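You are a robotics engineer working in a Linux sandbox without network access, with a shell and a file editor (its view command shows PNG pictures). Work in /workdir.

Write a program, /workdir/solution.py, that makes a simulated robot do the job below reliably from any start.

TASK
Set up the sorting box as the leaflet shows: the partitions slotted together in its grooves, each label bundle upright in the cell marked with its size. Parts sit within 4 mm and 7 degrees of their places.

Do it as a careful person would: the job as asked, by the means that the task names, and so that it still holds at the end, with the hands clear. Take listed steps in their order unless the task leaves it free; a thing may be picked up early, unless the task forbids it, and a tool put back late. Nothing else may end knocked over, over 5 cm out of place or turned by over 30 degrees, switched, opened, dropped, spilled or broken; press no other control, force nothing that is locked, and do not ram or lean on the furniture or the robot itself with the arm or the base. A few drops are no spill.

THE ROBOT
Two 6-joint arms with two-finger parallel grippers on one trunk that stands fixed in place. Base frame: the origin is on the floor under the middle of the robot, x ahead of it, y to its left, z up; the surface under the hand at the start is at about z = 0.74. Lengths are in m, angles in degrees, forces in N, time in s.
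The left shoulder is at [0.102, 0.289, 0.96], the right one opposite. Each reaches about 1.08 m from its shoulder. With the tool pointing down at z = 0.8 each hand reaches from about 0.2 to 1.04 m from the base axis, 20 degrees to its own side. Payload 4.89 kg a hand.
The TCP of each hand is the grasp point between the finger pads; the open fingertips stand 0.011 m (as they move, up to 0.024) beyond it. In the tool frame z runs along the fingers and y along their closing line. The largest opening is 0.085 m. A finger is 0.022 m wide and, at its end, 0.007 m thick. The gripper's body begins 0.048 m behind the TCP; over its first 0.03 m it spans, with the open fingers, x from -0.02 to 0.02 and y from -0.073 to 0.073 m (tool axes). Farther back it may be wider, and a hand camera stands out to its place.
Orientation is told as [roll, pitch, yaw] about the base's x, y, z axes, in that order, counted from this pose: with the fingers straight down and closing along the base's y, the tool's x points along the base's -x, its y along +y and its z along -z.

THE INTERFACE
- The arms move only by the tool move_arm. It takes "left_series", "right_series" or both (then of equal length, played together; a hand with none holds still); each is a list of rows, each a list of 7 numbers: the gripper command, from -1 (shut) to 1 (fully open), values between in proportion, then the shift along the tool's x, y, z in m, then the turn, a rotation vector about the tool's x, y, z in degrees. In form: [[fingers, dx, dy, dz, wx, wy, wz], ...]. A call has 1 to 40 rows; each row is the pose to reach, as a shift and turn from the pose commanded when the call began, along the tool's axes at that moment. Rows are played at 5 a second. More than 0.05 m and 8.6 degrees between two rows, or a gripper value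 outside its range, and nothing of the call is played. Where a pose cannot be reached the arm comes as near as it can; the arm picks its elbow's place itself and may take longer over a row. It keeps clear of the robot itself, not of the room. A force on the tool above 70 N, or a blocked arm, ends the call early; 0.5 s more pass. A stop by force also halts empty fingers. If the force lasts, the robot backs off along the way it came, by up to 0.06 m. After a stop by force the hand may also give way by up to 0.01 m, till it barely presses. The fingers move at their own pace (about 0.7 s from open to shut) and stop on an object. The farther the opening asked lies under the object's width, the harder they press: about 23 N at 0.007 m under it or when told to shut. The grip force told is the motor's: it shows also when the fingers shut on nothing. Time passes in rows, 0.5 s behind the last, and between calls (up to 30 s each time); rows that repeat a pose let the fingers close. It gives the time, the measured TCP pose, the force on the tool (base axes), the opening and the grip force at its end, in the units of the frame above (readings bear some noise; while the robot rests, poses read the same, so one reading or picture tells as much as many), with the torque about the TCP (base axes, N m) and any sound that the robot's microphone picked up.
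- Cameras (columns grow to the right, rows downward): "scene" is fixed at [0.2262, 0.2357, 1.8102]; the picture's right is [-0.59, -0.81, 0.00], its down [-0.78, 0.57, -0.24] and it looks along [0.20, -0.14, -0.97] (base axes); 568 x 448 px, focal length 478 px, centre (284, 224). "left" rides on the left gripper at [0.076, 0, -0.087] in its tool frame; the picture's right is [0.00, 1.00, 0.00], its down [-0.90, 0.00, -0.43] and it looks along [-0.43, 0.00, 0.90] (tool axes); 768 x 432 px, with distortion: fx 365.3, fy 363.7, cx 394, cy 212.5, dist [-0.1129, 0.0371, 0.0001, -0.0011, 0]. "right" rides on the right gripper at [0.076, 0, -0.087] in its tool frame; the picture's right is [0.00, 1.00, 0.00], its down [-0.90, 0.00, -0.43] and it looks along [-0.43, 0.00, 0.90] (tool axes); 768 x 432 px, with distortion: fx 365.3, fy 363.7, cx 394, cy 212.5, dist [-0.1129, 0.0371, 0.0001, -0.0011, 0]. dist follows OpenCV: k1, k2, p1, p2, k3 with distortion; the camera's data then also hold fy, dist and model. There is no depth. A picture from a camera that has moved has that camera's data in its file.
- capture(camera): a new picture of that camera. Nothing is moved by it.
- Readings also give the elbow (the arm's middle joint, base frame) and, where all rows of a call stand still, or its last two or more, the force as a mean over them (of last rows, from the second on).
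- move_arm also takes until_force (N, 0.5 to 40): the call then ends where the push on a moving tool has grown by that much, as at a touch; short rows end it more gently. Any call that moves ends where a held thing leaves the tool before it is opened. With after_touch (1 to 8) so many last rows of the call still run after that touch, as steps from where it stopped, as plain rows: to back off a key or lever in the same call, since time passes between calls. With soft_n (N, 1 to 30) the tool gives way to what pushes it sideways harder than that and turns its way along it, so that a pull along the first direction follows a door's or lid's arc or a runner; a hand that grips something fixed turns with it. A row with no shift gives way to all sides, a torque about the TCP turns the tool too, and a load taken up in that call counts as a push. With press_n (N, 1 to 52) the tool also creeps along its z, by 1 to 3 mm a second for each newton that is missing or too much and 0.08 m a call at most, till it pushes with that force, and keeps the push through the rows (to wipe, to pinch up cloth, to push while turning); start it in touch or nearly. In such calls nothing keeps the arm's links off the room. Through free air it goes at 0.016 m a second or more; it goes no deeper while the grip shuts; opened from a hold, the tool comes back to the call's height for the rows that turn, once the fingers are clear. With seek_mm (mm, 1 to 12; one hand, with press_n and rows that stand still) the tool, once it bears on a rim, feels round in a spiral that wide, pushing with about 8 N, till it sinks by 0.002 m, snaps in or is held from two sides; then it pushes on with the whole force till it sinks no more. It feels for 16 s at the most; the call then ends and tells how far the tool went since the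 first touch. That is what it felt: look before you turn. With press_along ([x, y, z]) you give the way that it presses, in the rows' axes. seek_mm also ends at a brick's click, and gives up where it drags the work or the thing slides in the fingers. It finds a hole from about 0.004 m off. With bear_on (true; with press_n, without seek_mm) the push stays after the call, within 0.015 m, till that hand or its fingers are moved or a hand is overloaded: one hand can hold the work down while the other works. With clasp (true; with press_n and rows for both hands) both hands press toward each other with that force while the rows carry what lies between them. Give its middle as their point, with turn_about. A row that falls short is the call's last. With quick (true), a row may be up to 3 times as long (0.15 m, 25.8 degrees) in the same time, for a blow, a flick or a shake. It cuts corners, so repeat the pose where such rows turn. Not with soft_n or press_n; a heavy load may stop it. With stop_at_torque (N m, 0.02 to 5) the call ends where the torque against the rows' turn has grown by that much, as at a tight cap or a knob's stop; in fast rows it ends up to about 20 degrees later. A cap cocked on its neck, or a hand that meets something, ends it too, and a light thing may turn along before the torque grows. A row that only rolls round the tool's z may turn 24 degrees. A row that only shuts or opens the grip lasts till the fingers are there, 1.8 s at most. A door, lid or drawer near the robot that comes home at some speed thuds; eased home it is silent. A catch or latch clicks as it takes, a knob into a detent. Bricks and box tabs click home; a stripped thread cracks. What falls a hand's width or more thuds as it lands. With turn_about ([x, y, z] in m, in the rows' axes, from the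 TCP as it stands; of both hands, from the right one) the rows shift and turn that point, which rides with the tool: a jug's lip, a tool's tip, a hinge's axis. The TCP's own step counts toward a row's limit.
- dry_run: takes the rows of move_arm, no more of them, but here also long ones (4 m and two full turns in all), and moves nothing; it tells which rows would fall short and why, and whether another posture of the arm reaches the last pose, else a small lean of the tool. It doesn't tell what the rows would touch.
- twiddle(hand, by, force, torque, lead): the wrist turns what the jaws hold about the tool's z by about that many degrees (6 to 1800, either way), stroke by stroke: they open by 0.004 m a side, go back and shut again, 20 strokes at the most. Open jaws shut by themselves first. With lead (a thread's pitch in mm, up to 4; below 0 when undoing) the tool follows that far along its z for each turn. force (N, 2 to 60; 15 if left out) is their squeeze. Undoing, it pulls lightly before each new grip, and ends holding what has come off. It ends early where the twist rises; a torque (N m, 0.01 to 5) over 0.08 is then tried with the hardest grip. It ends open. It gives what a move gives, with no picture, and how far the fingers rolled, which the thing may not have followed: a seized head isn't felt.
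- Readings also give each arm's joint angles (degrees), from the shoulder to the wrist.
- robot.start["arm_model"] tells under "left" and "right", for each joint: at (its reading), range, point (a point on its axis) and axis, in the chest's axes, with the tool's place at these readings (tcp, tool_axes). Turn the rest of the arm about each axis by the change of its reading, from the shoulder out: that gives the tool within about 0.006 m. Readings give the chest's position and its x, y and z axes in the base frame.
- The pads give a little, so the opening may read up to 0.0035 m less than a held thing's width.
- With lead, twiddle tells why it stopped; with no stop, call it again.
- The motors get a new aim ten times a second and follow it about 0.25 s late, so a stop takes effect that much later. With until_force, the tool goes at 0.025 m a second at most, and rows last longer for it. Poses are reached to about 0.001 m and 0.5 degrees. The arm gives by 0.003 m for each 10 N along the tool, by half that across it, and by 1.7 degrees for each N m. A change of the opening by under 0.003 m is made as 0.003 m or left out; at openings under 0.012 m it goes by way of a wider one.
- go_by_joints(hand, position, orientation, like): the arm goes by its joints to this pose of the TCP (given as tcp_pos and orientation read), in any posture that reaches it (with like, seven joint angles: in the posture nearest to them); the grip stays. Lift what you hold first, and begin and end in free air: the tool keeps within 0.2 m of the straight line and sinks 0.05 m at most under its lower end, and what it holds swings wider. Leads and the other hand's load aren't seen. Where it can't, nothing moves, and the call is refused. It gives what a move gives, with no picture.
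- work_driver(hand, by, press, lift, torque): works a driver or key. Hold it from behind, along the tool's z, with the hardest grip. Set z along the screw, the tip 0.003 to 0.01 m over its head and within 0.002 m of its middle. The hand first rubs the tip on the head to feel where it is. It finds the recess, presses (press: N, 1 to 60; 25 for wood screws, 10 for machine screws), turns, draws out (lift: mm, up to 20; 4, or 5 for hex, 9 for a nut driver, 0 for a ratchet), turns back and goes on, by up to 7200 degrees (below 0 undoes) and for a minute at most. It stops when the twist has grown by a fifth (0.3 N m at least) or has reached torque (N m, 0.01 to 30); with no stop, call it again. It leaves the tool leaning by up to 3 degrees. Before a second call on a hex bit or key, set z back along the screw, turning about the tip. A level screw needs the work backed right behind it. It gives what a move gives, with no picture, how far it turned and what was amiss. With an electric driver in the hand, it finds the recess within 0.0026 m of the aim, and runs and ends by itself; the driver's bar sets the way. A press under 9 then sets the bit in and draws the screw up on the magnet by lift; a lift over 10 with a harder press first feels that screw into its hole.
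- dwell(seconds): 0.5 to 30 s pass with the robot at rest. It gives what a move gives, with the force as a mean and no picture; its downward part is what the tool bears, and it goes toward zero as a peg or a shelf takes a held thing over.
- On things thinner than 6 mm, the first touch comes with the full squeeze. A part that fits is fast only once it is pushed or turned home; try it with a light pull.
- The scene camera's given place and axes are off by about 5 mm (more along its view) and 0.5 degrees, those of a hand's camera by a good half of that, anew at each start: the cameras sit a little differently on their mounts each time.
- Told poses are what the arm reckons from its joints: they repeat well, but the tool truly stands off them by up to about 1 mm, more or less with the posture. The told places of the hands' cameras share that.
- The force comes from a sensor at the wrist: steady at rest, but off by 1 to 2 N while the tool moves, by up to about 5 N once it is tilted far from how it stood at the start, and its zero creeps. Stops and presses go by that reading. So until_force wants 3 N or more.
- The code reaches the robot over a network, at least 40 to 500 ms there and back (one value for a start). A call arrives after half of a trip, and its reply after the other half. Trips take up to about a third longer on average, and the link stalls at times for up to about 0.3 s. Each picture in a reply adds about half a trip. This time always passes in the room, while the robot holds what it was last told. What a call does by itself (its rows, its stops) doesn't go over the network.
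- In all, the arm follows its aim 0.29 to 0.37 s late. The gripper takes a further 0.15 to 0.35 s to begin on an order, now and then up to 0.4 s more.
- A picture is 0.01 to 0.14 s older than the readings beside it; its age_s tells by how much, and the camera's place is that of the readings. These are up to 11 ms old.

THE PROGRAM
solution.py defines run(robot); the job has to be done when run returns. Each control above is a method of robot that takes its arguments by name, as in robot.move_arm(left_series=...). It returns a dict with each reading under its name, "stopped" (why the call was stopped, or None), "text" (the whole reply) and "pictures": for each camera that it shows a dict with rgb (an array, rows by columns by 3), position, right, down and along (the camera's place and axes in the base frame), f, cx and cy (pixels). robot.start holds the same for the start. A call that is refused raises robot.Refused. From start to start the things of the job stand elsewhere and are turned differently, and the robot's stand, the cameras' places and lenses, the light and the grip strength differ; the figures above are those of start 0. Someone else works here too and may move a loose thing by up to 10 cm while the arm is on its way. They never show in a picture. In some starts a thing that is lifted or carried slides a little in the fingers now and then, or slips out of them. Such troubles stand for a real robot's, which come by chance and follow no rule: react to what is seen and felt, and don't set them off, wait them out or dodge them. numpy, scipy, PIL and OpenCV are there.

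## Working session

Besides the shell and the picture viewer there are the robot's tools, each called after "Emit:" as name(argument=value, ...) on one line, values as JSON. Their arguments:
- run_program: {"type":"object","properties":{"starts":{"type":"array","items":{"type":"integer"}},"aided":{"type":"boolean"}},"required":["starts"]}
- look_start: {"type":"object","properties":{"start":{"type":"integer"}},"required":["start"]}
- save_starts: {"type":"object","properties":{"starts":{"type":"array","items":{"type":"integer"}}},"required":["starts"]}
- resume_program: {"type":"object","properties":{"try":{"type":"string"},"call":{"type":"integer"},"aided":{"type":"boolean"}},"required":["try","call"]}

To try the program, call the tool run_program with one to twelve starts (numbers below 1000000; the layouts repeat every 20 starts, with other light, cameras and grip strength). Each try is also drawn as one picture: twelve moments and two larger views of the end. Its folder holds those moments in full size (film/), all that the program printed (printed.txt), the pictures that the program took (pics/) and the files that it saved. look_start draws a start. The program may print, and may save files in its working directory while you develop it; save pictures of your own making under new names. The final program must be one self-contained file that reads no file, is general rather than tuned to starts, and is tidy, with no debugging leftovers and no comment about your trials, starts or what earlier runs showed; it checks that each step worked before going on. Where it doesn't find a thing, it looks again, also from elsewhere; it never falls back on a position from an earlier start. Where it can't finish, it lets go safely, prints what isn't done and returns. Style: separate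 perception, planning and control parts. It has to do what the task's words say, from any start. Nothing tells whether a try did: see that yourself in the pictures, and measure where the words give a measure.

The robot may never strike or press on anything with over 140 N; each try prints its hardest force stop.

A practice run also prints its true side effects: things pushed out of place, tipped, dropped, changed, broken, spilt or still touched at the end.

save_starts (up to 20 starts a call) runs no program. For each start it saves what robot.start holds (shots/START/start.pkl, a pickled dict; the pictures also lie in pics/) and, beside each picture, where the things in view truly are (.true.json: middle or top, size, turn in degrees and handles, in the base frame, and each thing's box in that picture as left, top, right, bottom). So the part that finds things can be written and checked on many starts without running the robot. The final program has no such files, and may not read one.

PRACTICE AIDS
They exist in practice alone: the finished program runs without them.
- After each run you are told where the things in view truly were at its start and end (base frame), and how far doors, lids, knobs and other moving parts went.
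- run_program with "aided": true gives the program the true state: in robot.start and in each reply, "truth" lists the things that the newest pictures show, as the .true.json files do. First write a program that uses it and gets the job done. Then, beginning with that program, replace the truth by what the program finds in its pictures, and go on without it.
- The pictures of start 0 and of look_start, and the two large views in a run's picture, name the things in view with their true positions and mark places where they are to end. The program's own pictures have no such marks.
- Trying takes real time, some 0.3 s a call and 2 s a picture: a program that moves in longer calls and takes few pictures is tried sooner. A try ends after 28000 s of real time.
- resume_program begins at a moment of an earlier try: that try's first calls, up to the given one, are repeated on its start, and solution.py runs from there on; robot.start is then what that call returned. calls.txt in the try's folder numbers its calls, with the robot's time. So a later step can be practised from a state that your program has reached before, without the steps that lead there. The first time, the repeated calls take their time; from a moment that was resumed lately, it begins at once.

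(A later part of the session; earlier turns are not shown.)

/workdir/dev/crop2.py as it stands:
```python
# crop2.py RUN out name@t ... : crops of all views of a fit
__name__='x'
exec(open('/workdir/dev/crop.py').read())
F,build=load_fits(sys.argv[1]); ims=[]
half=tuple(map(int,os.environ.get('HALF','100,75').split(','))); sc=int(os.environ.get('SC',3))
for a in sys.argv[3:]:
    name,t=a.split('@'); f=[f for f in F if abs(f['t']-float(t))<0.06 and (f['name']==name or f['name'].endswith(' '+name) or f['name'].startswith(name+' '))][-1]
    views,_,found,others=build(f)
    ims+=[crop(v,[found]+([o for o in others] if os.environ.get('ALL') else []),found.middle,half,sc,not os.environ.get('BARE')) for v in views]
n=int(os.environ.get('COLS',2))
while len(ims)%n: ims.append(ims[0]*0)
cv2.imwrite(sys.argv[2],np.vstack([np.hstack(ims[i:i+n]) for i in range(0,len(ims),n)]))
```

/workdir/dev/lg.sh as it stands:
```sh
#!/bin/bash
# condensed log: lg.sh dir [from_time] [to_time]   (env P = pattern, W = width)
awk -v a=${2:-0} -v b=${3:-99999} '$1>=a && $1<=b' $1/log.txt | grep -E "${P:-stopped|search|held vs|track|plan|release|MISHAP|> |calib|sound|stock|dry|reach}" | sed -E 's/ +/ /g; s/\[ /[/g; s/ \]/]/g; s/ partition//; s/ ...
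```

Emit:
run_program(starts=[21,26,30,33])

```text
start 21: the program ran to its end; ended at 1265 s after 582 calls; force stops 0; side effects: none; picture: runs/017_start21/film.png
truly, at the start (base frame, m): long partition middle [0.505, 0.118, 0.766], turned -90.0 degrees; cross partition middle [0.43, 0.118, 0.77], turned -90.0 degrees; cross partition middle [0.355, 0.118, 0.77], turned -90.0 degrees; label bundle middle [0.505, -0.178, 0.773], turned -86.0 degrees; label bundle middle [0.554, -0.125, 0.773], turned 75.0 degrees; label bundle middle [0.546, -0.245, 0.773], turned -108.0 degrees; label bundle middle [0.267, -0.034, 0.769], turned 42.0 degrees; label bundle middle [0.286, -0.136, 0.773], turned -135.0 degrees; label bundle middle [0.526, -0.008, 0.773], turned 169.0 degrees; sorting box leaflet middle [0.737, 0.017, 0.873], turned -98.0 degrees; red t-shirt middle [0.585, -0.428, 0.767], its own corners (two of the hem, then the upper outer ends) [[0.674, -0.408, 0.746], [0.604, -0.349, 0.759], [0.53, -0.34, 0.755], [0.62, -0.529, 0.745]], the middle of its top edge [0.478, -0.395, 0.758], 24% lying open; folded teal t-shirt middle [0.435, 0.336, 0.77], turned -89.0 degrees; folded teal t-shirt middle [0.441, 0.341, 0.75], turned -91.0 degrees; shirt tray middle [0.47, -0.435, 0.76], turned -90.0 degrees; yellow t-shirt middle [0.36, -0.427, 0.766], its own corners (two of the hem, then the upper outer ends) [[0.416, -0.382, 0.76], [0.413, -0.414, 0.745], [0.357, -0.399, 0.745], [0.414, -0.531, 0.745]], the middle of its top edge [0.326, -0.443, 0.748], 23% lying open; sorting box middle [0.43, -0.045, 0.772], turned -90.0 degrees
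truly, at the end (base frame, m): long partition middle [0.43, -0.048, 0.778], turned -90.0 degrees; cross partition middle [0.374, -0.027, 0.78], turned 0.0 degrees; cross partition middle [0.355, 0.118, 0.77], turned -90.0 degrees; label bundle middle [0.411, -0.196, 0.773], turned -179.0 degrees; label bundle middle [0.554, -0.125, 0.773], turned 75.0 degrees; label bundle middle [0.546, -0.245, 0.773], turned -107.0 degrees; label bundle middle [0.267, -0.034, 0.769], turned 42.0 degrees; label bundle middle [0.286, -0.136, 0.773], turned -135.0 degrees; label bundle middle [0.329, -0.219, 0.773], turned 90.0 degrees
SABOTAGE long partition carry 0.63
Trying again: the long partition has slipped out of the fingers.
Trying again: there is no room to take the long partition.
Trying again: the long partition has slipped out of the fingers.
SABOTAGE left cross partition carry 0.82
Trying again: the left cross partition has slipped out of the fingers.
Trying again: there is no room to take the left cross partition.
Trying again: there is no room to take the left cross partition.
Trying again: there is no room to take the left cross partition.
Trying again: there is no room to take the left cross partition.
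Trying again: there is no room to take the left cross partition.
Trying again: there is no room to take the left cross partition.
Trying again: there is no room to take the left cross partition.
Trying again: there is no room to take the left cross partition.
Trying again: there is no room to take the left cross partition.
Trying again: there is no room to take the left cross partition.
Trying again: there is no room to take the left cross partition.
Trying again: there is no room to take the left cross partition.
Trying again: there is no room to take the left cross partition.
Giving up: the left cross partition could not be put in.
Not in place: left cross partition, right cross partition, bundle S, bundle M, bundle L, bundle XL, bundle XXL, bundle XXXL
calls 582 pics 163 cpu 190

start 26: the program ran to its end; ended at 1397 s after 646 calls; force stops 0; side effects: none; picture: runs/017_start26/film.png
truly, at the start (base frame, m): long partition middle [0.555, 0.168, 0.766], turned -90.0 degrees; cross partition middle [0.48, 0.168, 0.77], turned -90.0 degrees; cross partition middle [0.405, 0.168, 0.77], turned -90.0 degrees; label bundle middle [0.321, -0.032, 0.77], turned -48.0 degrees; label bundle middle [0.349, -0.16, 0.773], turned 116.0 degrees; label bundle middle [0.595, -0.018, 0.773], turned 98.0 degrees; label bundle middle [0.465, -0.104, 0.773], turned -175.0 degrees; label bundle middle [0.597, 0.118, 0.773], turned 174.0 degrees; label bundle middle [0.569, -0.175, 0.773], turned -1.0 degrees; sorting box leaflet middle [0.788, -0.016, 0.873], turned -83.0 degrees; sorting box middle [0.48, 0.005, 0.772], turned -90.0 degrees; folded teal t-shirt middle [0.485, 0.386, 0.77], turned -89.0 degrees; sorting board middle [0.475, 0.01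, 0.749], turned -90.0 degrees; folded teal t-shirt middle [0.491, 0.391, 0.75], turned -91.0 degrees; yellow t-shirt middle [0.41, -0.377, 0.766], its own corners (two of the hem, then the upper outer ends) [[0.466, -0.332, 0.76], [0.463, -0.364, 0.745], [0.407, -0.349, 0.745], [0.464, -0.481, 0.745]], the middle of its top edge [0.376, -0.393, 0.748], 23% lying open; red t-shirt middle [0.635, -0.378, 0.767], its own corners (two of the hem, then the upper outer ends) [[0.724, -0.358, 0.746], [0.654, -0.299, 0.759], [0.58, -0.29, 0.755], [0.67, -0.479, 0.745]], the middle of its top edge [0.528, -0.345, 0.758], 24% lying open
truly, at the end (base frame, m): long partition middle [0.483, 0.004, 0.778], turned 87.0 degrees; cross partition middle [0.482, -0.021, 0.782], turned -3.0 degrees; cross partition middle [0.485, 0.028, 0.782], turned -3.0 degrees; label bundle middle [0.504, 0.051, 0.785], turned -93.0 degrees; label bundle middle [0.503, 0.002, 0.785], turned -92.0 degrees; label bundle middle [0.499, -0.046, 0.785], turned -93.0 degrees; label bundle middle [0.468, 0.052, 0.785], turned -92.0 degrees; label bundle middle [0.466, 0.004, 0.785], turned -93.0 degrees; label bundle middle [0.464, -0.044, 0.785], turned -93.0 degrees
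SABOTAGE long partition carry 0.86
Trying again: the long partition has slipped out of the fingers.
Trying again: the left arm was stopped on its way.
Trying again: the left arm was stopped on its way.
Trying again: the fingers have missed the long partition.
SABOTAGE right cross partition carry 0.61
Trying again: the right cross partition has slipped out of the fingers.
SABOTAGE bundle M carry 0.88
Trying again: the bundle M has slipped out of the fingers.
SABOTAGE bundle L carry 0.73
Trying again: the bundle L has slipped out of the fingers.
SABOTAGE bundle XXL carry 0.71
Trying again: the bundle XXL has slipped out of the fingers.
All parts are in their places.
calls 646 pics 167 cpu 150

start 30: the program ran to its end; ended at 1019 s after 447 calls; force stops 0; side effects: none; picture: runs/017_start30/film.png
truly, at the start (base frame, m): long partition middle [0.505, 0.118, 0.766], turned -90.0 degrees; cross partition middle [0.43, 0.118, 0.77], turned -90.0 degrees; cross partition middle [0.355, 0.118, 0.77], turned -90.0 degrees; label bundle middle [0.532, -0.195, 0.773], turned -148.0 degrees; label bundle middle [0.386, -0.25, 0.773], turned -97.0 degrees; label bundle middle [0.305, -0.227, 0.773], turned 127.0 degrees; label bundle middle [0.276, -0.137, 0.771], turned -142.0 degrees; label bundle middle [0.411, -0.174, 0.773], turned 176.0 degrees; label bundle middle [0.512, -0.076, 0.773], turned -171.0 degrees; red t-shirt middle [0.585, -0.428, 0.767], its own corners (two of the hem, then the upper outer ends) [[0.674, -0.408, 0.746], [0.604, -0.349, 0.759], [0.53, -0.34, 0.755], [0.62, -0.529, 0.745]], the middle of its top edge [0.478, -0.395, 0.758], 24% lying open; shirt tray middle [0.47, -0.435, 0.76], turned -90.0 degrees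; sorting box leaflet middle [0.727, -0.067, 0.873], turned -96.0 degrees; yellow t-shirt middle [0.36, -0.427, 0.766], its own corners (two of the hem, then the upper outer ends) [[0.416, -0.382, 0.76], [0.413, -0.414, 0.745], [0.357, -0.399, 0.745], [0.414, -0.531, 0.745]], the middle of its top edge [0.326, -0.443, 0.748], 23% lying open; folded teal t-shirt middle [0.435, 0.336, 0.77], turned -89.0 degrees; sorting box middle [0.43, -0.045, 0.772], turned -90.0 degrees; folded teal t-shirt middle [0.441, 0.341, 0.75], turned -91.0 degrees
truly, at the end (base frame, m): long partition middle [0.401, -0.035, 0.78], turned -76.0 degrees; cross partition middle [0.43, 0.118, 0.77], turned -90.0 degrees; cross partition middle [0.355, 0.118, 0.77], turned -90.0 degrees; label bundle middle [0.532, -0.195, 0.773], turned -148.0 degrees; label bundle middle [0.386, -0.25, 0.773], turned -97.0 degrees; label bundle middle [0.305, -0.227, 0.773], turned 127.0 degrees; label bundle middle [0.275, -0.137, 0.771], turned -142.0 degrees; label bundle middle [0.513, -0.012, 0.773], turned 90.0 degrees; label bundle middle [0.534, -0.125, 0.773], turned -173.0 degrees
SABOTAGE long partition carry 0.41
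Trying again: the long partition has slipped out of the fingers.
Trying again: the fingers have missed the bundle XXXL.
Trying again: the fingers have missed the long partition.
Trying again: the fingers have missed the long partition.
Trying again: there is no room to take the long partition.
Trying again: there is no room to take the long partition.
Trying again: there is no room to take the long partition.
Trying again: the fingers have missed the long partition.
Trying again: there is no room to take the long partition.
Trying again: the fingers have missed the long partition.
Trying again: there is no room to take the long partition.
Trying again: the fingers have missed the long partition.
Trying again: there is no room to take the long partition.
Trying again: the fingers have missed the long partition.
Giving up: the long partition could not be put in.
Not in place: long partition, left cross partition, right cross partition, bundle S, bundle M, bundle L, bundle XL, bundle XXL, bundle XXXL
calls 447 pics 121 cpu 162

start 33: the program ran to its end; ended at 1595 s after 705 calls; force stops 0; side effects: none; picture: runs/017_start33/film.png
truly, at the start (base frame, m): long partition middle [0.555, 0.168, 0.766], turned -90.0 degrees; cross partition middle [0.48, 0.168, 0.77], turned -90.0 degrees; cross partition middle [0.405, 0.168, 0.77], turned -90.0 degrees; label bundle middle [0.407, -0.222, 0.773], turned -43.0 degrees; label bundle middle [0.587, -0.047, 0.773], turned 31.0 degrees; label bundle middle [0.576, -0.119, 0.773], turned -93.0 degrees; label bundle middle [0.347, -0.115, 0.773], turned -112.0 degrees; label bundle middle [0.497, -0.175, 0.773], turned -50.0 degrees; label bundle middle [0.324, 0.05, 0.77], turned -52.0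 degrees; sorting box leaflet middle [0.741, 0.054, 0.873], turned -89.0 degrees; folded teal t-shirt middle [0.485, 0.386, 0.77], turned -89.0 degrees; red t-shirt middle [0.635, -0.378, 0.767], its own corners (two of the hem, then the upper outer ends) [[0.724, -0.358, 0.746], [0.654, -0.299, 0.759], [0.58, -0.29, 0.755], [0.67, -0.479, 0.745]], the middle of its top edge [0.528, -0.345, 0.758], 24% lying open; sorting box middle [0.48, 0.005, 0.772], turned -90.0 degrees; folded teal t-shirt middle [0.491, 0.391, 0.75], turned -91.0 degrees; sorting board middle [0.475, 0.01, 0.749], turned -90.0 degrees; shirt tray middle [0.52, -0.385, 0.76], turned -90.0 degrees
truly, at the end (base frame, m): long partition middle [0.482, 0.004, 0.778], turned 91.0 degrees; cross partition middle [0.482, -0.021, 0.782], turned -179.0 degrees; cross partition middle [0.482, 0.028, 0.782], turned 1.0 degrees; label bundle middle [0.5, 0.051, 0.785], turned -89.0 degrees; label bundle middle [0.5, 0.004, 0.785], turned -89.0 degrees; label bundle middle [0.501, -0.044, 0.785], turned -89.0 degrees; label bundle middle [0.463, 0.051, 0.785], turned -89.0 degrees; label bundle middle [0.464, 0.003, 0.785], turned -89.0 degrees; label bundle middle [0.465, -0.044, 0.785], turned -89.0 degrees
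Trying again: the long partition has slipped out of the fingers.
Trying again: the long partition has slipped out of the fingers.
SABOTAGE long partition carry 0.42
Trying again: the long partition has slipped out of the fingers.
SABOTAGE left cross partition carry 0.92
Trying again: the left cross partition has slipped out of the fingers.
Trying again: the right cross partition has slipped out of the fingers.
Trying again: the fingers have missed the right cross partition.
Trying again: the right cross partition does not go in.
Trying again: the right cross partition has slipped out of the fingers.
SABOTAGE bundle XXXL carry 0.52
Trying again: the bundle XXXL has slipped out of the fingers.
Trying again: the left arm was stopped on its way.
All parts are in their places.
calls 705 pics 199 cpu 176
```

```bash
cd /workdir && P='search_f|MISHAP|> (pick|set|hand|put|ins)|plan|SABO' W=190 dev/lg.sh runs/017_start21 90 620; ls runs/017_start21 | grep fallen | head -30 | tr '\n' ' '
```

```text
 94.1 > insert
 98.8 #41 l rows 18 at [428.9 -43.9 865.2] off [0.2 -0.1 0.1] [0. 0.2 -0.1] op 0.0 F [0.1 -0.4 0.1] j7 -52 SABOTAGE drop
 98.8 MISHAP the long has slipped out of the fingers
 123.4 search_fallen long q1.07 [420.1 -58.4 781.4] [-78.8 61.7 -81.3] dbg3
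 145.6 plan left long None
 153.0 plan right long ('grasp', '[-55. 17. 23.] [90. 0. 0.]', 34, 54, 'cost 9.3', False)
 166.2 > pick left S
 178.3 > set_down left
 205.8 plan left long None
 213.1 plan right long ('grasp', '[-55. 17. 23.] [90. 0. 0.]', 34, 54, 'cost 10.5', False)
 225.9 > pick left XXXL
 238.3 > set_down left
 260.5 plan left long None
 267.8 plan right long None
 267.8 MISHAP there is no room to take the long
 310.7 plan left long None
 318.1 plan right long ('grasp', '[-55. 17. 23.] [90. 0. 0.]', 34, 54, 'cost 10.8', False)
 318.1 > pick right long
 337.2 > hand_over
 339.6 MISHAP the long has slipped out of the fingers
 369.8 search_fallen long q1.06 [399.8 -60.8 797.1] [-84.2 38.4 -38.5] dbg11
 395.5 plan left long None
 402.5 plan right long ('grasp', '[55. 17. 23.] [90. 0. 0.]', 34, 54, 'cost 7.2', False)
 402.5 > pick right long
 419.8 > hand_over
 447.5 > insert
 499.6 > install left cross
 516.2 plan left left cross ('grasp', '[0. 0. 59.4] [180. 0. 0.]', 3, 23, 'cost 0.1', False)
 516.2 > pick left left cross
 528.6 > insert
 535.0 #233 l rows 26 at [422.7 -24.5 880.7] off [-0. 0.1 -0.7] [0. 0.2 0.1] op 0.0 F [0.9 -0.1 -0.2] j7 39 SABOTAGE drop
 535.0 MISHAP the left cross has slipped out of the fingers
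 558.1 search_fallen left cross q0.95 [372.9 -6.8 780.1] [48.5 94.5 -94.5] dbg21
 579.7 plan left left cross None
 586.6 plan right left cross None
 598.9 > pick left XXXL
 611.4 > set_down left
dbg_003_fallen.jpg dbg_011_fallen.jpg dbg_021_fallen.jpg 
```

```bash
cd /workdir && P='search_f|MISHAP|> (pick|set|hand|put|ins)|plan|SABO|stopped' W=210 dev/lg.sh runs/017_start30 90 620
```

```text
 94.9 > insert
 99.3 #41 l rows 16 at [429.8 -43.8 865.] off [0.3 -0.3 -0.3] [0.3 0.2 0.2] op 0.0 F [-0.4 0.4 -0.1] j7 -53 SABOTAGE drop
 99.3 MISHAP the long has slipped out of the fingers
 122.8 search_fallen long q1.08 [438.2 -33.1 781.4] [82.4 -58.7 -75.9] dbg3
 145.2 plan left long None
 152.3 plan right long ('grasp', '[55. -17. 23.] [-90. -0. -0.]', 34, 54, 'cost 12.2', False)
 165.4 > pick left XXXL
 172.6 #73 l rows 11 feel at [513. -77.1 811.8] off [-0.7 0. -5.1] [0.1 -0. -0.3] op 50.5 F [-0.7 0.8 0.4] j7 44 STOP10 force on the tool changed by as muc
 176.3 MISHAP the fingers have missed the XXXL
 223.1 plan left long None
 230.2 plan right long ('grasp', '[55. -17. 23.] [-90. -0. -0.]', 34, 54, 'cost 12.2', False)
 230.2 > pick right long
 241.3 #103 r rows 12 feel at [417.4 13. 817.2] off [0. 0. -3.6] [-0. 0.2 0.2] op 54.5 F [-0.1 -1.6 1.2] j7 -63 STOP11 force on the tool changed by as mu
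 250.5 MISHAP the fingers have missed the long
 302.6 plan left long None
 309.6 plan right long ('grasp', '[-55. 17. 23.] [0. 127.3 -127.3]', 34, 54, 'cost 15.7', False)
 309.6 > pick right long
 321.4 #138 r rows 12 feel at [408.1 13. 817.3] off [0.1 0.1 -4.] [0.2 -0.2 -0.1] op 53.6 F [0.7 -1.6 2.2] j7 114 STOP11 force on the tool changed by as mu
 330.3 MISHAP the fingers have missed the long
 382.3 plan left long None
 389.3 plan right long None
 389.3 MISHAP there is no room to take the long
 433.2 plan left long None
 440.4 plan right long None
 440.4 MISHAP there is no room to take the long
 484.5 plan left long None
 491.5 plan right long None
 491.5 MISHAP there is no room to take the long
 535.6 plan left long None
 542.6 plan right long ('grasp', '[55. -17. 23.] [-90. -0. -0.]', 34, 54, 'cost 22.6', False)
 542.6 > pick right long
 553.1 #242 r rows 12 feel at [401.5 12.6 816.6] off [0. -0. -3.6] [0. 0.2 -0.] op 54.5 F [0. -2.2 1.] j7 -68 STOP11 force on the tool changed by as mu
 561.4 MISHAP the fingers have missed the long
 614.6 plan left long None
```

```bash
cd /workdir && N=3 HALF=150,100 python dev/show.py none tmp/a.png 017_start21@123.4 017_start21@369.8 017_start21@558.1 017_start30@122.8; P='#|MISHAP|> ' W=170 dev/lg.sh runs/017_start30 230 251;  P='#|MISHAP|> ' W=170 dev/lg.sh runs/017_start21 318 340
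```

```text
 230.2 #99 l rows 5 at [250.4 800.1 1200.1] off [-0.3 -0.3 -0.1] [0.3 0.1 0.1] op 85.0 F [-0.3 0.2 -0.2] j7 -22 
 230.2 > pick right long
 236.9 #101 r rows 21 at [409.8 -33.1 902.8] off [0.7 0.8 -0.4] [-0.1 -0. 0.2] op 54.5 F [-0.4 -1.5 0.6] j7 -60 
 238.4 #102 r rows 4 at [417.7 4. 852.3] off [-0.1 0.6 -0.8] [-0.1 0.2 0.1] op 54.5 F [0.1 -2. 0.7] j7 -64 
 241.3 #103 r rows 12 feel at [417.4 13. 817.2] off [0. 0. -3.6] [-0. 0.2 0.2] op 54.5 F [-0.1 -1.6 1.2] j7 -63 STOP11 force on the tool changed by as mu
 243.5 #104 r rows 3 at [417.1 12.8 818.4] off [-0.1 0.3 0.3] [0. 0. 0.] op 54.5 F [-0.1 -1.5 -0.3] j7 -63 
 246.0 #105 r rows 5 at [417.4 12.7 819.5] off [-0.3 -0. -0.8] [0.3 0. -0.1] op 0.0 F [1.8 -2.1 2.8] j7 -63 
 248.6 #106 r rows 5 at [417.2 13.3 818.1] off [-0.5 0.1 0.8] [-0. -0.1 0.] op 53.6 F [0.2 -2.4 0.2] j7 -63 
 250.5 #107 r rows 6 at [417.3 3.9 852.5] off [0.1 0.9 0.] [-0. -0.1 0.] op 53.6 F [0.2 -1.3 0.] j7 -64 
 250.5 MISHAP the fingers have missed the long
 250.5 > recover
 318.1 #142 l rows 6 at [249.6 800.6 1200.2] off [-0.3 0.6 -0.2] [0.1 0.2 -0.] op 85.0 F [0.4 -0.6 -0.3] j7 -22 
 318.1 > pick right long
 324.7 #144 r rows 21 at [437.1 -97. 889.7] off [0.1 -1.4 -0.7] [-0.1 -0. 0.1] op 54.4 F [0. -0.6 -0.2] j7 -57 
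 326.9 #145 r rows 3 at [436.9 -97.3 853.1] off [0.5 -1.2 -0.9] [-0.1 -0. 0.1] op 54.4 F [1.4 -0.1 -0.7] j7 -57 
 329.8 #146 r rows 12 feel at [436.7 -105.8 817.4] off [-0.4 -0.9 -3.2] [-0. -0. 0.2] op 54.4 F [0.3 -0.5 0.5] j7 -57 STOP11 force on the tool changed by as mu
 331.1 #147 r rows 3 at [436.8 -105.7 818.4] off [0.2 -0.1 0.5] [-0.1 -0. -0.1] op 54.4 F [0.5 -0.5 -0.2] j7 -57 
 333.4 #148 r rows 5 at [436.1 -105.2 819.2] off [-0.1 0.6 -0.5] [0. 0. 0.] op 33.2 F [0.5 -0.4 -1.3] j7 -57 
 335.5 #149 r rows 7 at [436.6 -105.7 838.6] off [0.2 0. 0.3] [0. 0. 0.] op 33.2 F [1. 0.1 -0.5] j7 -57 
 337.2 #150 r rows 5 at [436.4 -105.6 888.6] off [0. 0.2 0.4] [0. 0. 0.] op 33.2 F [0.4 0.1 -1.4] j7 -57 
 337.2 > hand_over
 339.6 #151 r rows 21 at [463.6 -70.9 937.6] off [-41.4 94.3 17.] [-33.8 18.4 54.5] op 0.0 F [1.2 0.1 -0.3] j7 -100 STOP9 held thing left the tool; the comma heard: thud
 339.6 MISHAP the long has slipped out of the fingers
 339.6 > recover
```

View /workdir/tmp/a.png

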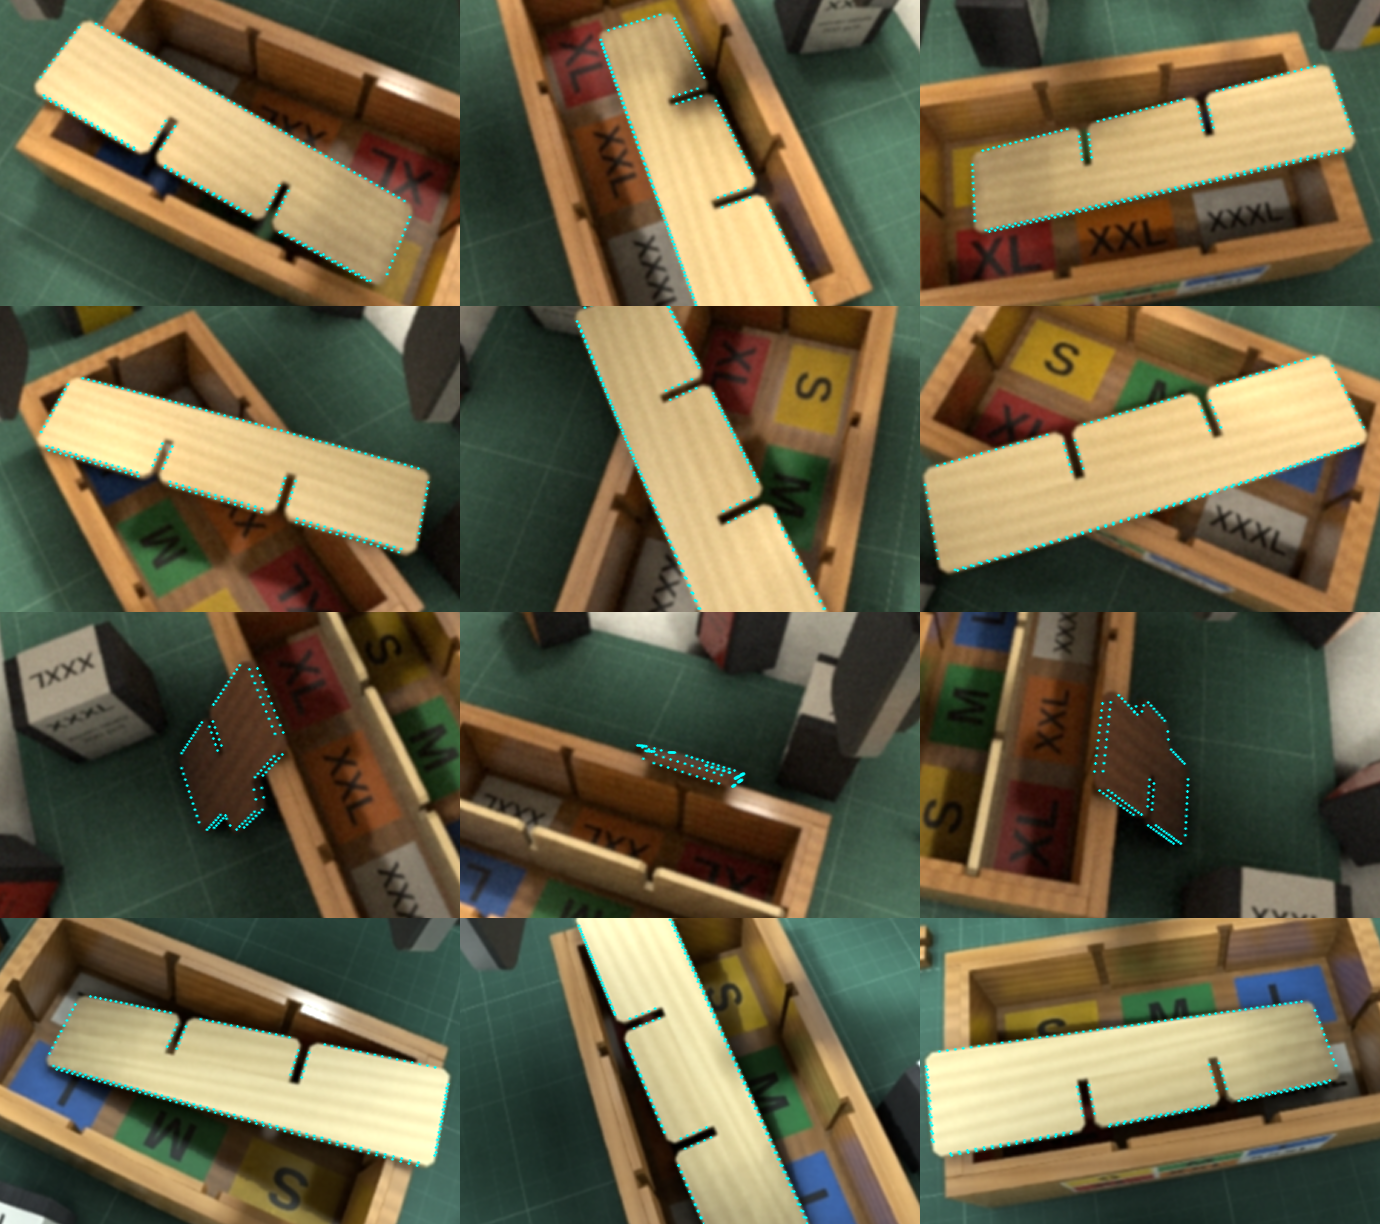

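```bash
cd /workdir && P='search_f|MISHAP|> (pick|set|hand|put|ins)|plan .*(long|cross)|SABO|stopped' W=200 dev/lg.sh runs/017_start26 90 700 | grep -v "feel.*STOP.*force on the tool changed"; echo; P='search_f|MISHAP|plan .*(long|cross)|SABO|stopped' W=200 dev/lg.sh runs/017_start33 | grep -v "feel.*STOP.*force on the tool changed"
```

```text
 92.3 > insert
 97.7 #41 l rows 19 at [479.7 5.4 866.] off [-0.3 0.5 -0.2] [-0.1 -0.1 0.] op 0.0 F [0.2 -0.3 -0.7] j7 -60 SABOTAGE drop
 97.7 MISHAP the long has slipped out of the fingers
 122.2 search_fallen long q1.09 [495.8 31.6 784.9] [-53.1 -83.7 63.2] dbg3
 145.2 plan left long None
 151.9 plan right long ('grasp', '[55. -17. 23.] [0. 127.3 127.3]', 34, 54, 'cost 7.6', False)
 164.9 > pick left XL
 178.2 #75 l rows 7 at [464.5 -104.7 827.3] off [0.2 0.4 -0.] [0.1 -0. -0.1] op 30.7 F [-0.2 0.3 -0.5] j7 -45 STOP7 held thing left the tool; the comman
 178.2 MISHAP the left arm was stopped on its way
 204.7 search_fallen XL q1.01 [464.2 -105.2 773.3] [-0. -0.2 4.6] dbg6
 216.9 plan left long None
 223.6 plan right long ('grasp', '[55. -17. 23.] [0. 127.3 127.3]', 34, 54, 'cost 7.5', False)
 236.5 > pick left XL
 251.8 > set_down left
 253.1 #112 l rows 6 at [458.7 -185.3 882.7] off [0.9 -0.6 -15.9] [0. 0.1 -0.] op 5.0 F [0.1 0.6 -0.1] j7 -44 STOP4 held thing left the tool; the comman heard: thud
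 253.1 MISHAP the left arm was stopped on its way
 278.9 search_fallen XL q1.00 [461.5 -135.7 773.4] [-0.1 -0.1 2.5] dbg9
 292.4 plan left long None
 299.3 plan right long ('grasp', '[55. -17. 23.] [0. 127.3 127.3]', 34, 54, 'cost 8.0', False)
 299.3 > pick right long
 318.3 MISHAP the fingers have missed the long
 370.6 plan left long None
 377.4 plan right long ('grasp', '[-55. 17. 23.] [90. 0. 0.]', 34, 54, 'cost 7.9', False)
 377.4 > pick right long
 394.4 > hand_over
 427.2 > insert
 472.7 > install left cross
 489.3 plan left left cross ('grasp', '[0. 0. 59.4] [180. 0. 0.]', 3, 23, 'cost 0.1', False)
 489.3 > pick left left cross
 501.5 > insert
 534.5 > install right cross
 549.3 plan left right cross ('grasp', '[0. 0. 59.4] [180. 0. 0.]', 3, 23, 'cost 0.2', False)
 549.3 > pick left right cross
 560.5 > insert
 566.0 #256 l rows 22 at [475.9 -21.7 880.2] off [0.1 -0.6 0.2] [-0.1 0.3 -0.] op 0.0 F [0.1 -0.1 0.7] j7 32 SABOTAGE drop
 566.0 MISHAP the right cross has slipped out of the fingers
 589.1 search_fallen right cross q0.94 [510.9 10.8 789.8] [81.7 -35.6 37.5] dbg25
 607.7 plan left right cross None
 614.6 plan right right cross ('grasp', '[27. 17. 23.] [0. 127.3 -127.3]', 34, 54, 'cost 7.4', False)
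 627.2 > pick left L
 640.1 > set_down left
 662.0 plan left right cross None
 669.0 plan right right cross ('grasp', '[27. 17. 23.] [0. 127.3 -127.3]', 34, 54, 'cost 7.7', False)
 669.0 > pick right right cross
 685.7 > hand_over

 88.8 plan left long ('grasp', '[0. 0. 44.4] [180. 0. 0.]', 3, 23, 'cost 4.1', False)
 101.8 #40 l rows 7 at [554.2 168.5 813.9] off [-0. -0.1 -0.5] [0.1 -0.3 0.3] op 0.0 F [0.1 -0.5 -0.2] j7 -78 STOP6 held thing left the tool; the comman
 101.8 MISHAP the long has slipped out of the fingers
 128.7 search_fallen long q1.05 [554.6 168.1 748.1] [0.2 0.3 90.1] dbg3
 148.1 plan left long ('grasp', '[0. 0. 44.4] [180. 0. 0.]', 3, 23, 'cost 4.7', False)
 160.7 #65 l rows 7 at [555.2 168.2 812.6] off [0. 0.1 0.1] [0. -0.1 0.1] op 0.0 F [-0.2 -0.4 -0.3] j7 -77 STOP7 held thing left the tool; the comman
 160.7 MISHAP the long has slipped out of the fingers
 187.4 search_fallen long q1.07 [554.6 168.1 748.2] [0. 0.1 90.1] dbg5
 205.9 plan left long ('grasp', '[0. 0. 44.4] [180. 0. 0.]', 3, 23, 'cost 4.4', False)
 224.9 #92 l rows 16 at [479.7 6.8 864.9] off [-0.5 0.3 0.2] [-0.2 -0.1 0.1] op 0.0 F [0. -0.3 0.9] j7 -60 SABOTAGE drop
 224.9 MISHAP the long has slipped out of the fingers
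 251.1 search_fallen long q1.01 [515.4 111. 786.6] [-86. -57.6 83.4] dbg7
 273.4 plan left long None
 280.1 plan right long ('grasp', '[0. -17. 23.] [0. 127.3 127.3]', 34, 54, 'cost 2.6', False)
 387.0 plan left left cross ('grasp', '[0. 0. 59.4] [180. 0. 0.]', 3, 23, 'cost 0.1', False)
 406.2 #166 l rows 26 at [472.7 29.5 879.7] off [0.5 0.4 0.] [-0.1 0.1 0.] op 0.0 F [-0.2 0.2 0.4] j7 31 SABOTAGE drop
 406.2 MISHAP the left cross has slipped out of the fingers
 430.1 search_fallen left cross q0.97 [470.6 28.5 782.] [0.1 24. 0.7] dbg15
 447.9 plan left left cross ('grasp', '[0. 0. 59.4] [0. 180. 0.]', 3, 23, 'cost 10.2', False)
 509.8 plan left right cross ('grasp', '[0. 0. 59.4] [180. 0. 0.]', 3, 23, 'cost 0.2', False)
 523.1 #222 l rows 6 at [480.1 168. 888.7] off [-0.2 0.3 0.1] [-0. -0.2 -0.] op 0.0 F [-0.3 0. -0.2] j7 -75 STOP6 held thing left the tool; the comman
 523.1 MISHAP the right cross has slipped out of the fingers
 546.3 search_fallen right cross q1.05 [480.9 168.9 761.] [-79.5 79.4 -62.] dbg22
 563.4 plan left right cross None
 569.1 plan right right cross ('grasp', '[17. 0. 14.8] [69.3 -69.3 -69.3]', 74, 85, 'cost 0.0', False)
 577.5 MISHAP the fingers have missed the right cross
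 637.1 plan left right cross None
 643.9 plan right right cross ('grasp', '[-17. 0. 14.8] [69.3 69.3 69.3]', 74, 85, 'cost 2.0', False)
 792.2 MISHAP the right cross does not go in
 837.2 #368 l rows 16 at [484.6 -87.7 957.6] off [20.6 -66.4 -78.2] [3.3 -5.6 -59.4] op 0.0 F [-1.6 -0.6 0.3] j7 98 STOP5 held thing left the tool; the comman heard: thud
 837.2 MISHAP the right cross has slipped out of the fingers
 864.3 search_fallen right cross q1.06 [530.4 -115.3 750.7] [86.8 -26.6 -26.4] dbg43
 878.5 plan left right cross None
 886.4 plan right right cross None
 947.4 plan left right cross None
 955.5 plan right right cross ('grasp', '[-17. 0. 14.8] [-69.3 69.3 -69.3]', 74, 85, 'cost 1.2', False)
1401.7 #624 l rows 18 at [464.7 -43.9 885.4] off [0.1 0.6 0.1] [0.1 0.2 -0.2] op 0.0 F [-1.9 -0.5 -0.2] j7 -52 SABOTAGE drop
1401.7 MISHAP the XXXL has slipped out of the fingers
1426.0 search_fallen XXXL q0.99 [395.4 -22. 763.7] [63. 78.3 78.] dbg75
1469.0 #652 l rows 21 at [416.4 -149.8 888.8] off [11.1 -5. 11.] [-4.1 -4.5 -12.9] op 18.1 F [-2.2 1.3 0.] j7 -16 STOP19 held thing left the tool; the comma
1469.0 MISHAP the left arm was stopped on its way
1494.8 search_fallen XXXL q1.07 [475.3 -124.7 772.6] [-0.1 0.1 10.1] dbg77
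```

```bash
cd /workdir && P='#.* rows|MISHAP|> |held vs' W=175 dev/lg.sh runs/017_start33 569 578; P='#.* rows|MISHAP|> |held vs|track' W=165 dev/lg.sh runs/017_start33 643 740
```

```text
 569.1 #240 l rows 21 at [250.8 800. 1200.7] off [-0.4 -0.7 -0.7] [0. -0.2 0.1] op 85.0 F [-0.7 -0.5 -0.4] j7 -22 
 569.1 > pick right right cross
 574.7 #242 r rows 21 at [451.1 -47.6 954.4] off [0.3 -1.2 3.7] [0.1 0.2 -0.2] op 85.0 F [-0.2 0. 0.8] j7 39 
 577.5 #243 r rows 10 at [509.4 167.5 818.8] off [-0.2 -1.3 3.7] [0.1 0. 0.2] op 85.0 F [-0.6 0.4 1.3] j7 38 
 577.5 MISHAP the fingers have missed the right cross
 577.5 > recover
 643.9 #270 l rows 1 at [250.4 800.4 1200.2] off [-0.5 -0.1 -0.2] [0.2 -0. -0.2] op 85.0 F [-0.9 -0.2 0.] j7 -22 
 643.9 > pick right right cross
 649.5 #272 r rows 21 at [421.2 -163.9 995.4] off [-0.2 -0.4 0.3] [-0.3 -0. -0.1] op 85.0 F [-0.4 0.2 1.5] j7 -82 
 653.3 #273 r rows 15 at [510.1 169.5 822.4] off [-0. -0.6 0.] [-0.1 -0.1 -0.1] op 85.0 F [-0.7 0.6 1.5] j7 -142 
 655.8 #274 r rows 8 feel at [510.1 169.4 805.5] off [-0. -0.5 -0.] [-0.1 -0.1 -0.1] op 85.0 F [-0.5 0.5 1.6] j7 -142 
 659.0 #275 r rows 12 feel at [500.2 169.3 767.3] off [0.2 -0.5 0.4] [-0.1 -0.1 -0.1] op 85.0 F [-0.4 0.1 2.] j7 -142 
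 661.5 #276 r rows 5 at [500.2 169.3 767.4] off [0.1 -0.5 0.3] [-0.1 -0.1 -0.1] op 73.9 F [-0.7 0.1 1.8] j7 -142 
 663.7 #277 r rows 7 at [499.9 169.3 787.6] off [-0.2 -0.4 0.1] [-0.1 -0.1 -0.1] op 73.9 F [-0.5 0.4 0.7] j7 -142 
 666.2 #278 r rows 8 at [500. 168.5 888.8] off [-0.1 0.5 0.] [-0.1 -0.1 -0.1] op 73.9 F [-0.5 0.5 0.5] j7 -142 
 666.2 > hand_over
 671.2 #279 r rows 21 at [474.1 73. 950.8] off [-0.2 -0.3 0.1] [-0.1 -0.1 -0.1] op 73.9 F [-0.1 1.7 0.2] j7 -9 
 676.3 #280 r rows 21 at [449.9 -14. 1007.1] off [-0.4 -0.1 -0.1] [0.1 -0.1 -0.2] op 73.9 F [-0.1 2.2 -1.1] j7 109 
 681.5 #281 l rows 21 at [423.6 184.8 1110.1] off [0.1 -0.9 0.1] [0.1 -0. -0.2] op 85.0 F [-1.3 -0.2 -0.8] j7 -73 
 683.3 #282 l rows 5 at [448.4 96.8 1096.9] off [-0. -1. 0.5] [0.1 0.1 0.3] op 85.0 F [-1.2 -0.2 -1.] j7 -76 
 687.3 #284 l rows 14 at [448.5 97.1 1096.8] off [0.8 0.1 0.3] [0.2 -0.1 -0.1] op 85.0 F [-1.2 -0.6 -1.] j7 4 
 687.3 track right cross True seated False [-30. 0.2 228.3] [-46.9 0.6 1.5] dbg26
 690.4 #286 l rows 4 at [448.5 49.9 1053.3] off [1.1 0.2 0.2] [0. 0.1 -0.3] op 22.8 F [-1.5 -0.3 -1.1] j7 14 
 693.4 #287 l rows 11 feel at [449.4 23.7 1029.2] off [0.1 -0.2 0.8] [0. 0.1 -0.3] op 22.8 F [-1.4 -0.4 -0.7] j7 19 
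 695.7 #288 l rows 5 at [449.4 23.6 1029.3] off [0.1 -0.3 0.7] [0. 0. -0.2] op 2.9 F [-1.5 -0.9 -0.2] j7 19 
 697.9 #289 r rows 5 at [450.2 -14.5 1006.7] off [-1. 0.2 -0.2] [0.1 0.1 0.] op 84.0 F [0.2 2.2 -1.] j7 109 
 701.8 #290 r rows 15 at [449.7 -98.9 1091.3] off [-0.7 -0.4 0.4] [0.1 0.1 0.] op 84.0 F [0.2 2.3 -0.8] j7 93 
 701.8 > insert
 706.8 #291 r rows 21 at [249.7 -800.9 1198.1] off [-0.6 -0.7 1.9] [0.2 0.2 0.1] op 84.0 F [-0.3 0.9 0.1] j7 -22 
 709.6 #292 l rows 10 at [485.1 -18.8 879.6] off [0.5 0.5 0.2] [0. 0. -0.1] op 2.9 F [-1.5 -0.2 0.3] j7 32 
 714.8 #293 r rows 21 at [516.6 -330.1 997.8] off [0.1 -0.3 0.3] [0. 0.1 -0.] op 84.0 F [-0.7 1.1 0.7] j7 -96 
 717.5 #294 r rows 9 at [605. -173.2 930.8] off [-0.1 0.1 0.4] [0. 0.1 0.] op 84.0 F [-0.3 1.1 0.7] j7 -131 
 719.9 #295 l rows 8 feel at [485.6 -19.2 867.6] off [-0. 0.1 0.2] [0. 0. -0.1] op 2.9 F [-1.4 -0.5 0.6] j7 32 
 719.9 held vs seat True [0.4 0.6 48.6] [-0.1 5.5 -0.1] dbg27
 724.5 #298 l rows 12 feel at [486.5 -19.7 852.8] off [0.5 0.2 -0.4] [0. 0.1 0.1] op 2.9 F [-2.5 -1. 0.5] j7 31 
 724.5 held vs seat True [1.4 0.3 35.1] [0. 4.1 -0.2] dbg28
 727.6 #301 l rows 5 at [486.9 -19.6 865.7] off [-0. 0.3 -0.3] [0. 0. 0.1] op 2.9 F [-1.8 -0.3 0.1] j7 32 
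 729.3 #302 l rows 4 feel at [486.2 -20.3 865.5] off [0.7 -0.3 0.1] [-0. -0.3 0.2] op 2.9 F [-1.5 -0.5 -0.1] j7 31 
 729.3 held vs seat True [-1.9 -0.2 46.8] [-0. 7.9 -0.3] dbg29
 733.9 #305 l rows 12 feel at [487.3 -20.3 851.9] off [-0. -0.2 0.6] [0. -0.1 -0.2] op 2.9 F [-2.2 -0.5 0.5] j7 32 
 733.9 held vs seat True [1.1 -0.3 34.] [-0. 4. 0.1] dbg30
 737.8 #308 l rows 9 feel at [483.4 -20.3 845.2] off [-0.1 -0.3 -0.] [-0.1 0.2 -0.1] op 2.9 F [-1.3 -0.2 0.4] j7 33 
 737.8 held vs seat True [0.1 -0. 25.7] [0.1 2.5 -0.1] dbg31
```

```bash
cd /workdir && P='#.* rows|MISHAP|> |held vs|track|release' W=165 dev/lg.sh runs/017_start33 737 840 | cut -c1-150; P='held vs|release' W=100 dev/lg.sh runs/017_start33 955 1100; python dev/crop2.py runs/017_start33 tmp/a.png right@737.8
```

```text
 737.8 #308 l rows 9 feel at [483.4 -20.3 845.2] off [-0.1 -0.3 -0.] [-0.1 0.2 -0.1] op 2.9 F [-1.3 -0.2 0.4] j7 33 
 737.8 held vs seat True [0.1 -0. 25.7] [0.1 2.5 -0.1] dbg31
 741.6 #311 l rows 7 at [483.4 -20.3 865.1] off [-0.1 -0.2 0.1] [-0.1 0.1 -0.1] op 2.9 F [-1.2 0. 0.1] j7 33 
 743.0 #312 l rows 3 at [483.4 -20.3 867.] off [-0. -0.2 0.2] [-0.1 0.1 -0.1] op 2.9 F [-1.6 -0.3 0.1] j7 33 
 744.8 #313 l rows 5 feel at [486.7 -20.6 867.1] off [0.1 -0.5 0.1] [-0.1 0. 0.1] op 2.9 F [-1.7 -0.6 0.4] j7 32 
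 744.8 held vs seat True [-0.4 -0.1 48.1] [0.1 6. -0.1] dbg32
 749.3 #316 l rows 12 feel at [488. -20.5 852.6] off [0.3 -0.2 -0.1] [-0.1 -0.1 0.1] op 2.9 F [-2.6 -0.4 0.8] j7 32 
 749.3 held vs seat True [1.5 -0.3 35.2] [0.1 3.8 -0.1] dbg33
 752.6 #319 l rows 5 at [487.9 -20.3 864.8] off [0.3 0.1 0.4] [-0.1 -0.2 0.1] op 2.9 F [-1. -0.6 -0.2] j7 32 
 754.3 #320 l rows 4 feel at [488.3 -20.5 864.9] off [0.2 -0.4 0.3] [-0.1 -0.2 0.1] op 2.9 F [-1.5 -1. -0.1] j7 31 
 754.3 held vs seat True [-0.9 -0.2 47.] [0.2 6.8 -0.1] dbg34
 758.6 #323 l rows 11 feel at [489.1 -19.7 851.7] off [0.6 0.4 -0.1] [-0.1 -0.1 0.1] op 2.9 F [-1.3 -1.1 0.2] j7 31 
 758.6 held vs seat True [0.9 0.4 34.9] [0. 6.1 -0.1] dbg35
 762.4 #326 l rows 8 feel at [483.3 -20.4 844.7] off [-0.2 -0.3 -0.5] [0.2 0.2 0.] op 2.9 F [-1.7 0.2 0.6] j7 33 
 762.4 held vs seat True [-0.1 -0.2 25.1] [-0.2 2.1 -0.2] dbg36
 766.1 #329 l rows 7 at [482.8 -20.3 864.2] off [0.3 -0.1 0.1] [0.1 0.2 0.] op 2.9 F [-1.4 -0.2 0.] j7 33 
 767.6 #330 l rows 3 at [482.9 -20.3 867.4] off [0.2 -0.1 -0.1] [0.1 0.2 0.] op 2.9 F [-2. 0.1 0.3] j7 33 
 769.4 #331 l rows 5 feel at [487.2 -20.3 867.3] off [0.1 0. -0.] [-0.2 -0.1 -0.3] op 2.9 F [-1.9 -0.6 0.] j7 33 
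 769.4 held vs seat True [-0.2 0.3 48.1] [0.2 5.8 0.3] dbg37
 773.9 #334 l rows 12 feel at [488.4 -20.4 852.5] off [0.4 0. 0.2] [0.1 0.1 0.2] op 2.9 F [-2.3 -1. 0.6] j7 32 
 773.9 held vs seat True [1.2 0.1 35.1] [-0.1 4.9 -0.2] dbg38
 777.7 #337 l rows 9 feel at [484.1 -20.8 844.7] off [-0.5 -0.2 -0.] [0.1 -0. 0.1] op 2.9 F [-1.5 0.3 0.4] j7 34 
 777.7 held vs seat True [0.4 -0.1 25.2] [-0.1 2. -0.4] dbg39
 781.2 #340 l rows 7 at [484. -20.6 864.4] off [-0.3 0. 0.3] [0.1 -0. 0.1] op 2.9 F [-1.5 -0.3 -0.1] j7 34 
 782.7 #341 l rows 3 at [483.6 -20.7 867.5] off [0.1 -0.1 -0.4] [0.1 -0. 0.1] op 2.9 F [-1.4 -0.4 -0.2] j7 34 
 784.7 #342 l rows 6 feel at [487.8 -20.8 867.4] off [-0. -0.1 -0.3] [-0. -0. -0.] op 2.9 F [-1.7 -1. 0.] j7 33 
 784.7 held vs seat True [-0.1 0. 48.2] [0. 5.8 0.1] dbg40
 789.1 #345 l rows 12 feel at [489.2 -21.1 852.5] off [0.2 -0.3 0.2] [0.2 0.1 -0.1] op 2.9 F [-3. -0.3 0.4] j7 32 
 789.1 held vs seat True [1.2 -0.3 35.] [-0.2 3.5 -0.1] dbg41
 792.2 #348 l rows 5 at [489.6 -20.9 865.3] off [-0.2 -0.1 -0.2] [0.3 -0.1 -0.1] op 2.9 F [-1.4 -1.2 -0.4] j7 32 
 792.2 MISHAP the right cross does not go in
 792.2 > recover
 796.8 #351 l rows 7 at [489.7 -21.1 885.4] off [-0.3 -0.3 -0.3] [0.2 -0. -0.] op 2.9 F [-1.3 -0.8 -0.5] j7 32 
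 798.3 #352 l rows 3 at [489.6 -21.1 889.1] off [-0.1 -0.2 -0.3] [0.2 -0. -0.] op 2.9 F [-1.6 -0.9 -0.2] j7 32 
 798.3 > survey
 803.6 #353 r rows 21 at [338.7 -644. 1131.8] off [-0.2 -0.8 0.9] [-0.2 0.1 0.1] op 84.0 F [-0.3 1.4 0.5] j7 -46 
 806.2 #354 r rows 9 at [250. -800.7 1198.2] off [-0.6 -0.3 1.8] [-0.3 -0. -0.] op 84.0 F [-0.1 1.2 0.3] j7 -22 
 809.5 #355 l rows 12 at [502. -1. 1139.3] off [0.2 -1. -0.2] [-0.1 0.2 -0.1] op 2.9 F [-1.7 -2.9 -0.4] j7 24 
 812.6 #357 l rows 7 at [514.4 -126.4 1017.6] off [-0.4 -0.1 0.] [-0.1 0.2 -0.1] op 2.9 F [-1.4 -2.5 -0.7] j7 32 
 815.0 #359 l rows 6 at [408.1 -46. 992.2] off [-0.2 0.3 -0.4] [-0.2 -0.2 -0.2] op 2.9 F [-1.2 -0.3 0.3] j7 40 
 817.9 #361 l rows 9 at [514.7 133.7 1018.4] off [-0.4 -0. -0.8] [-0.1 -0. 0.] op 2.9 F [-2. -2.3 -0.9] j7 14 
 822.7 #363 l rows 17 at [482.2 127.7 992.4] off [-0. 0.3 -0.6] [-0.1 -0.1 -0.1] op 2.9 F [-1.3 0.1 0.1] j7 -70 
 828.0 #365 l rows 21 at [481.6 -99.5 991.3] off [0.8 0.1 0.5] [0.2 -0. 0.2] op 2.9 F [-1.6 0. 0.1] j7 114 
 829.7 #366 l rows 4 at [481.4 -120.5 991.3] off [0.2 0.5 0.5] [0.1 -0.2 0.] op 2.9 F [-1.2 -0.2 -0.2] j7 131 
 829.7 > insert
 837.2 #368 l rows 16 at [484.6 -87.7 957.6] off [20.6 -66.4 -78.2] [3.3 -5.6 -59.4] op 0.0 F [-1.6 -0.6 0.3] j7 98 STOP5 held thing left the tool; th
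 837.2 MISHAP the right cross has slipped out of the fingers
 837.2 > recover
 839.6 > look_round right cross
1025.6 held vs seat True [-0.2 -0.8 46.5] [-0.1 6. -0.4] dbg48
1029.9 held vs seat True [-0.1 -0.6 33.5] [-0.1 6.3 0.4] dbg49
1033.7 held vs seat True [0. 0.2 27.3] [0.1 -0.3 0.] dbg50
1033.7 release height 0.0
1092.2 held vs seat True [-0.6 0.1 53.7] [0. 0.4 -0.1] dbg53
1097.8 held vs seat True [0.7 0.7 27.2] [0.2 0. -0.1] dbg54
1097.8 release height 0.0
```

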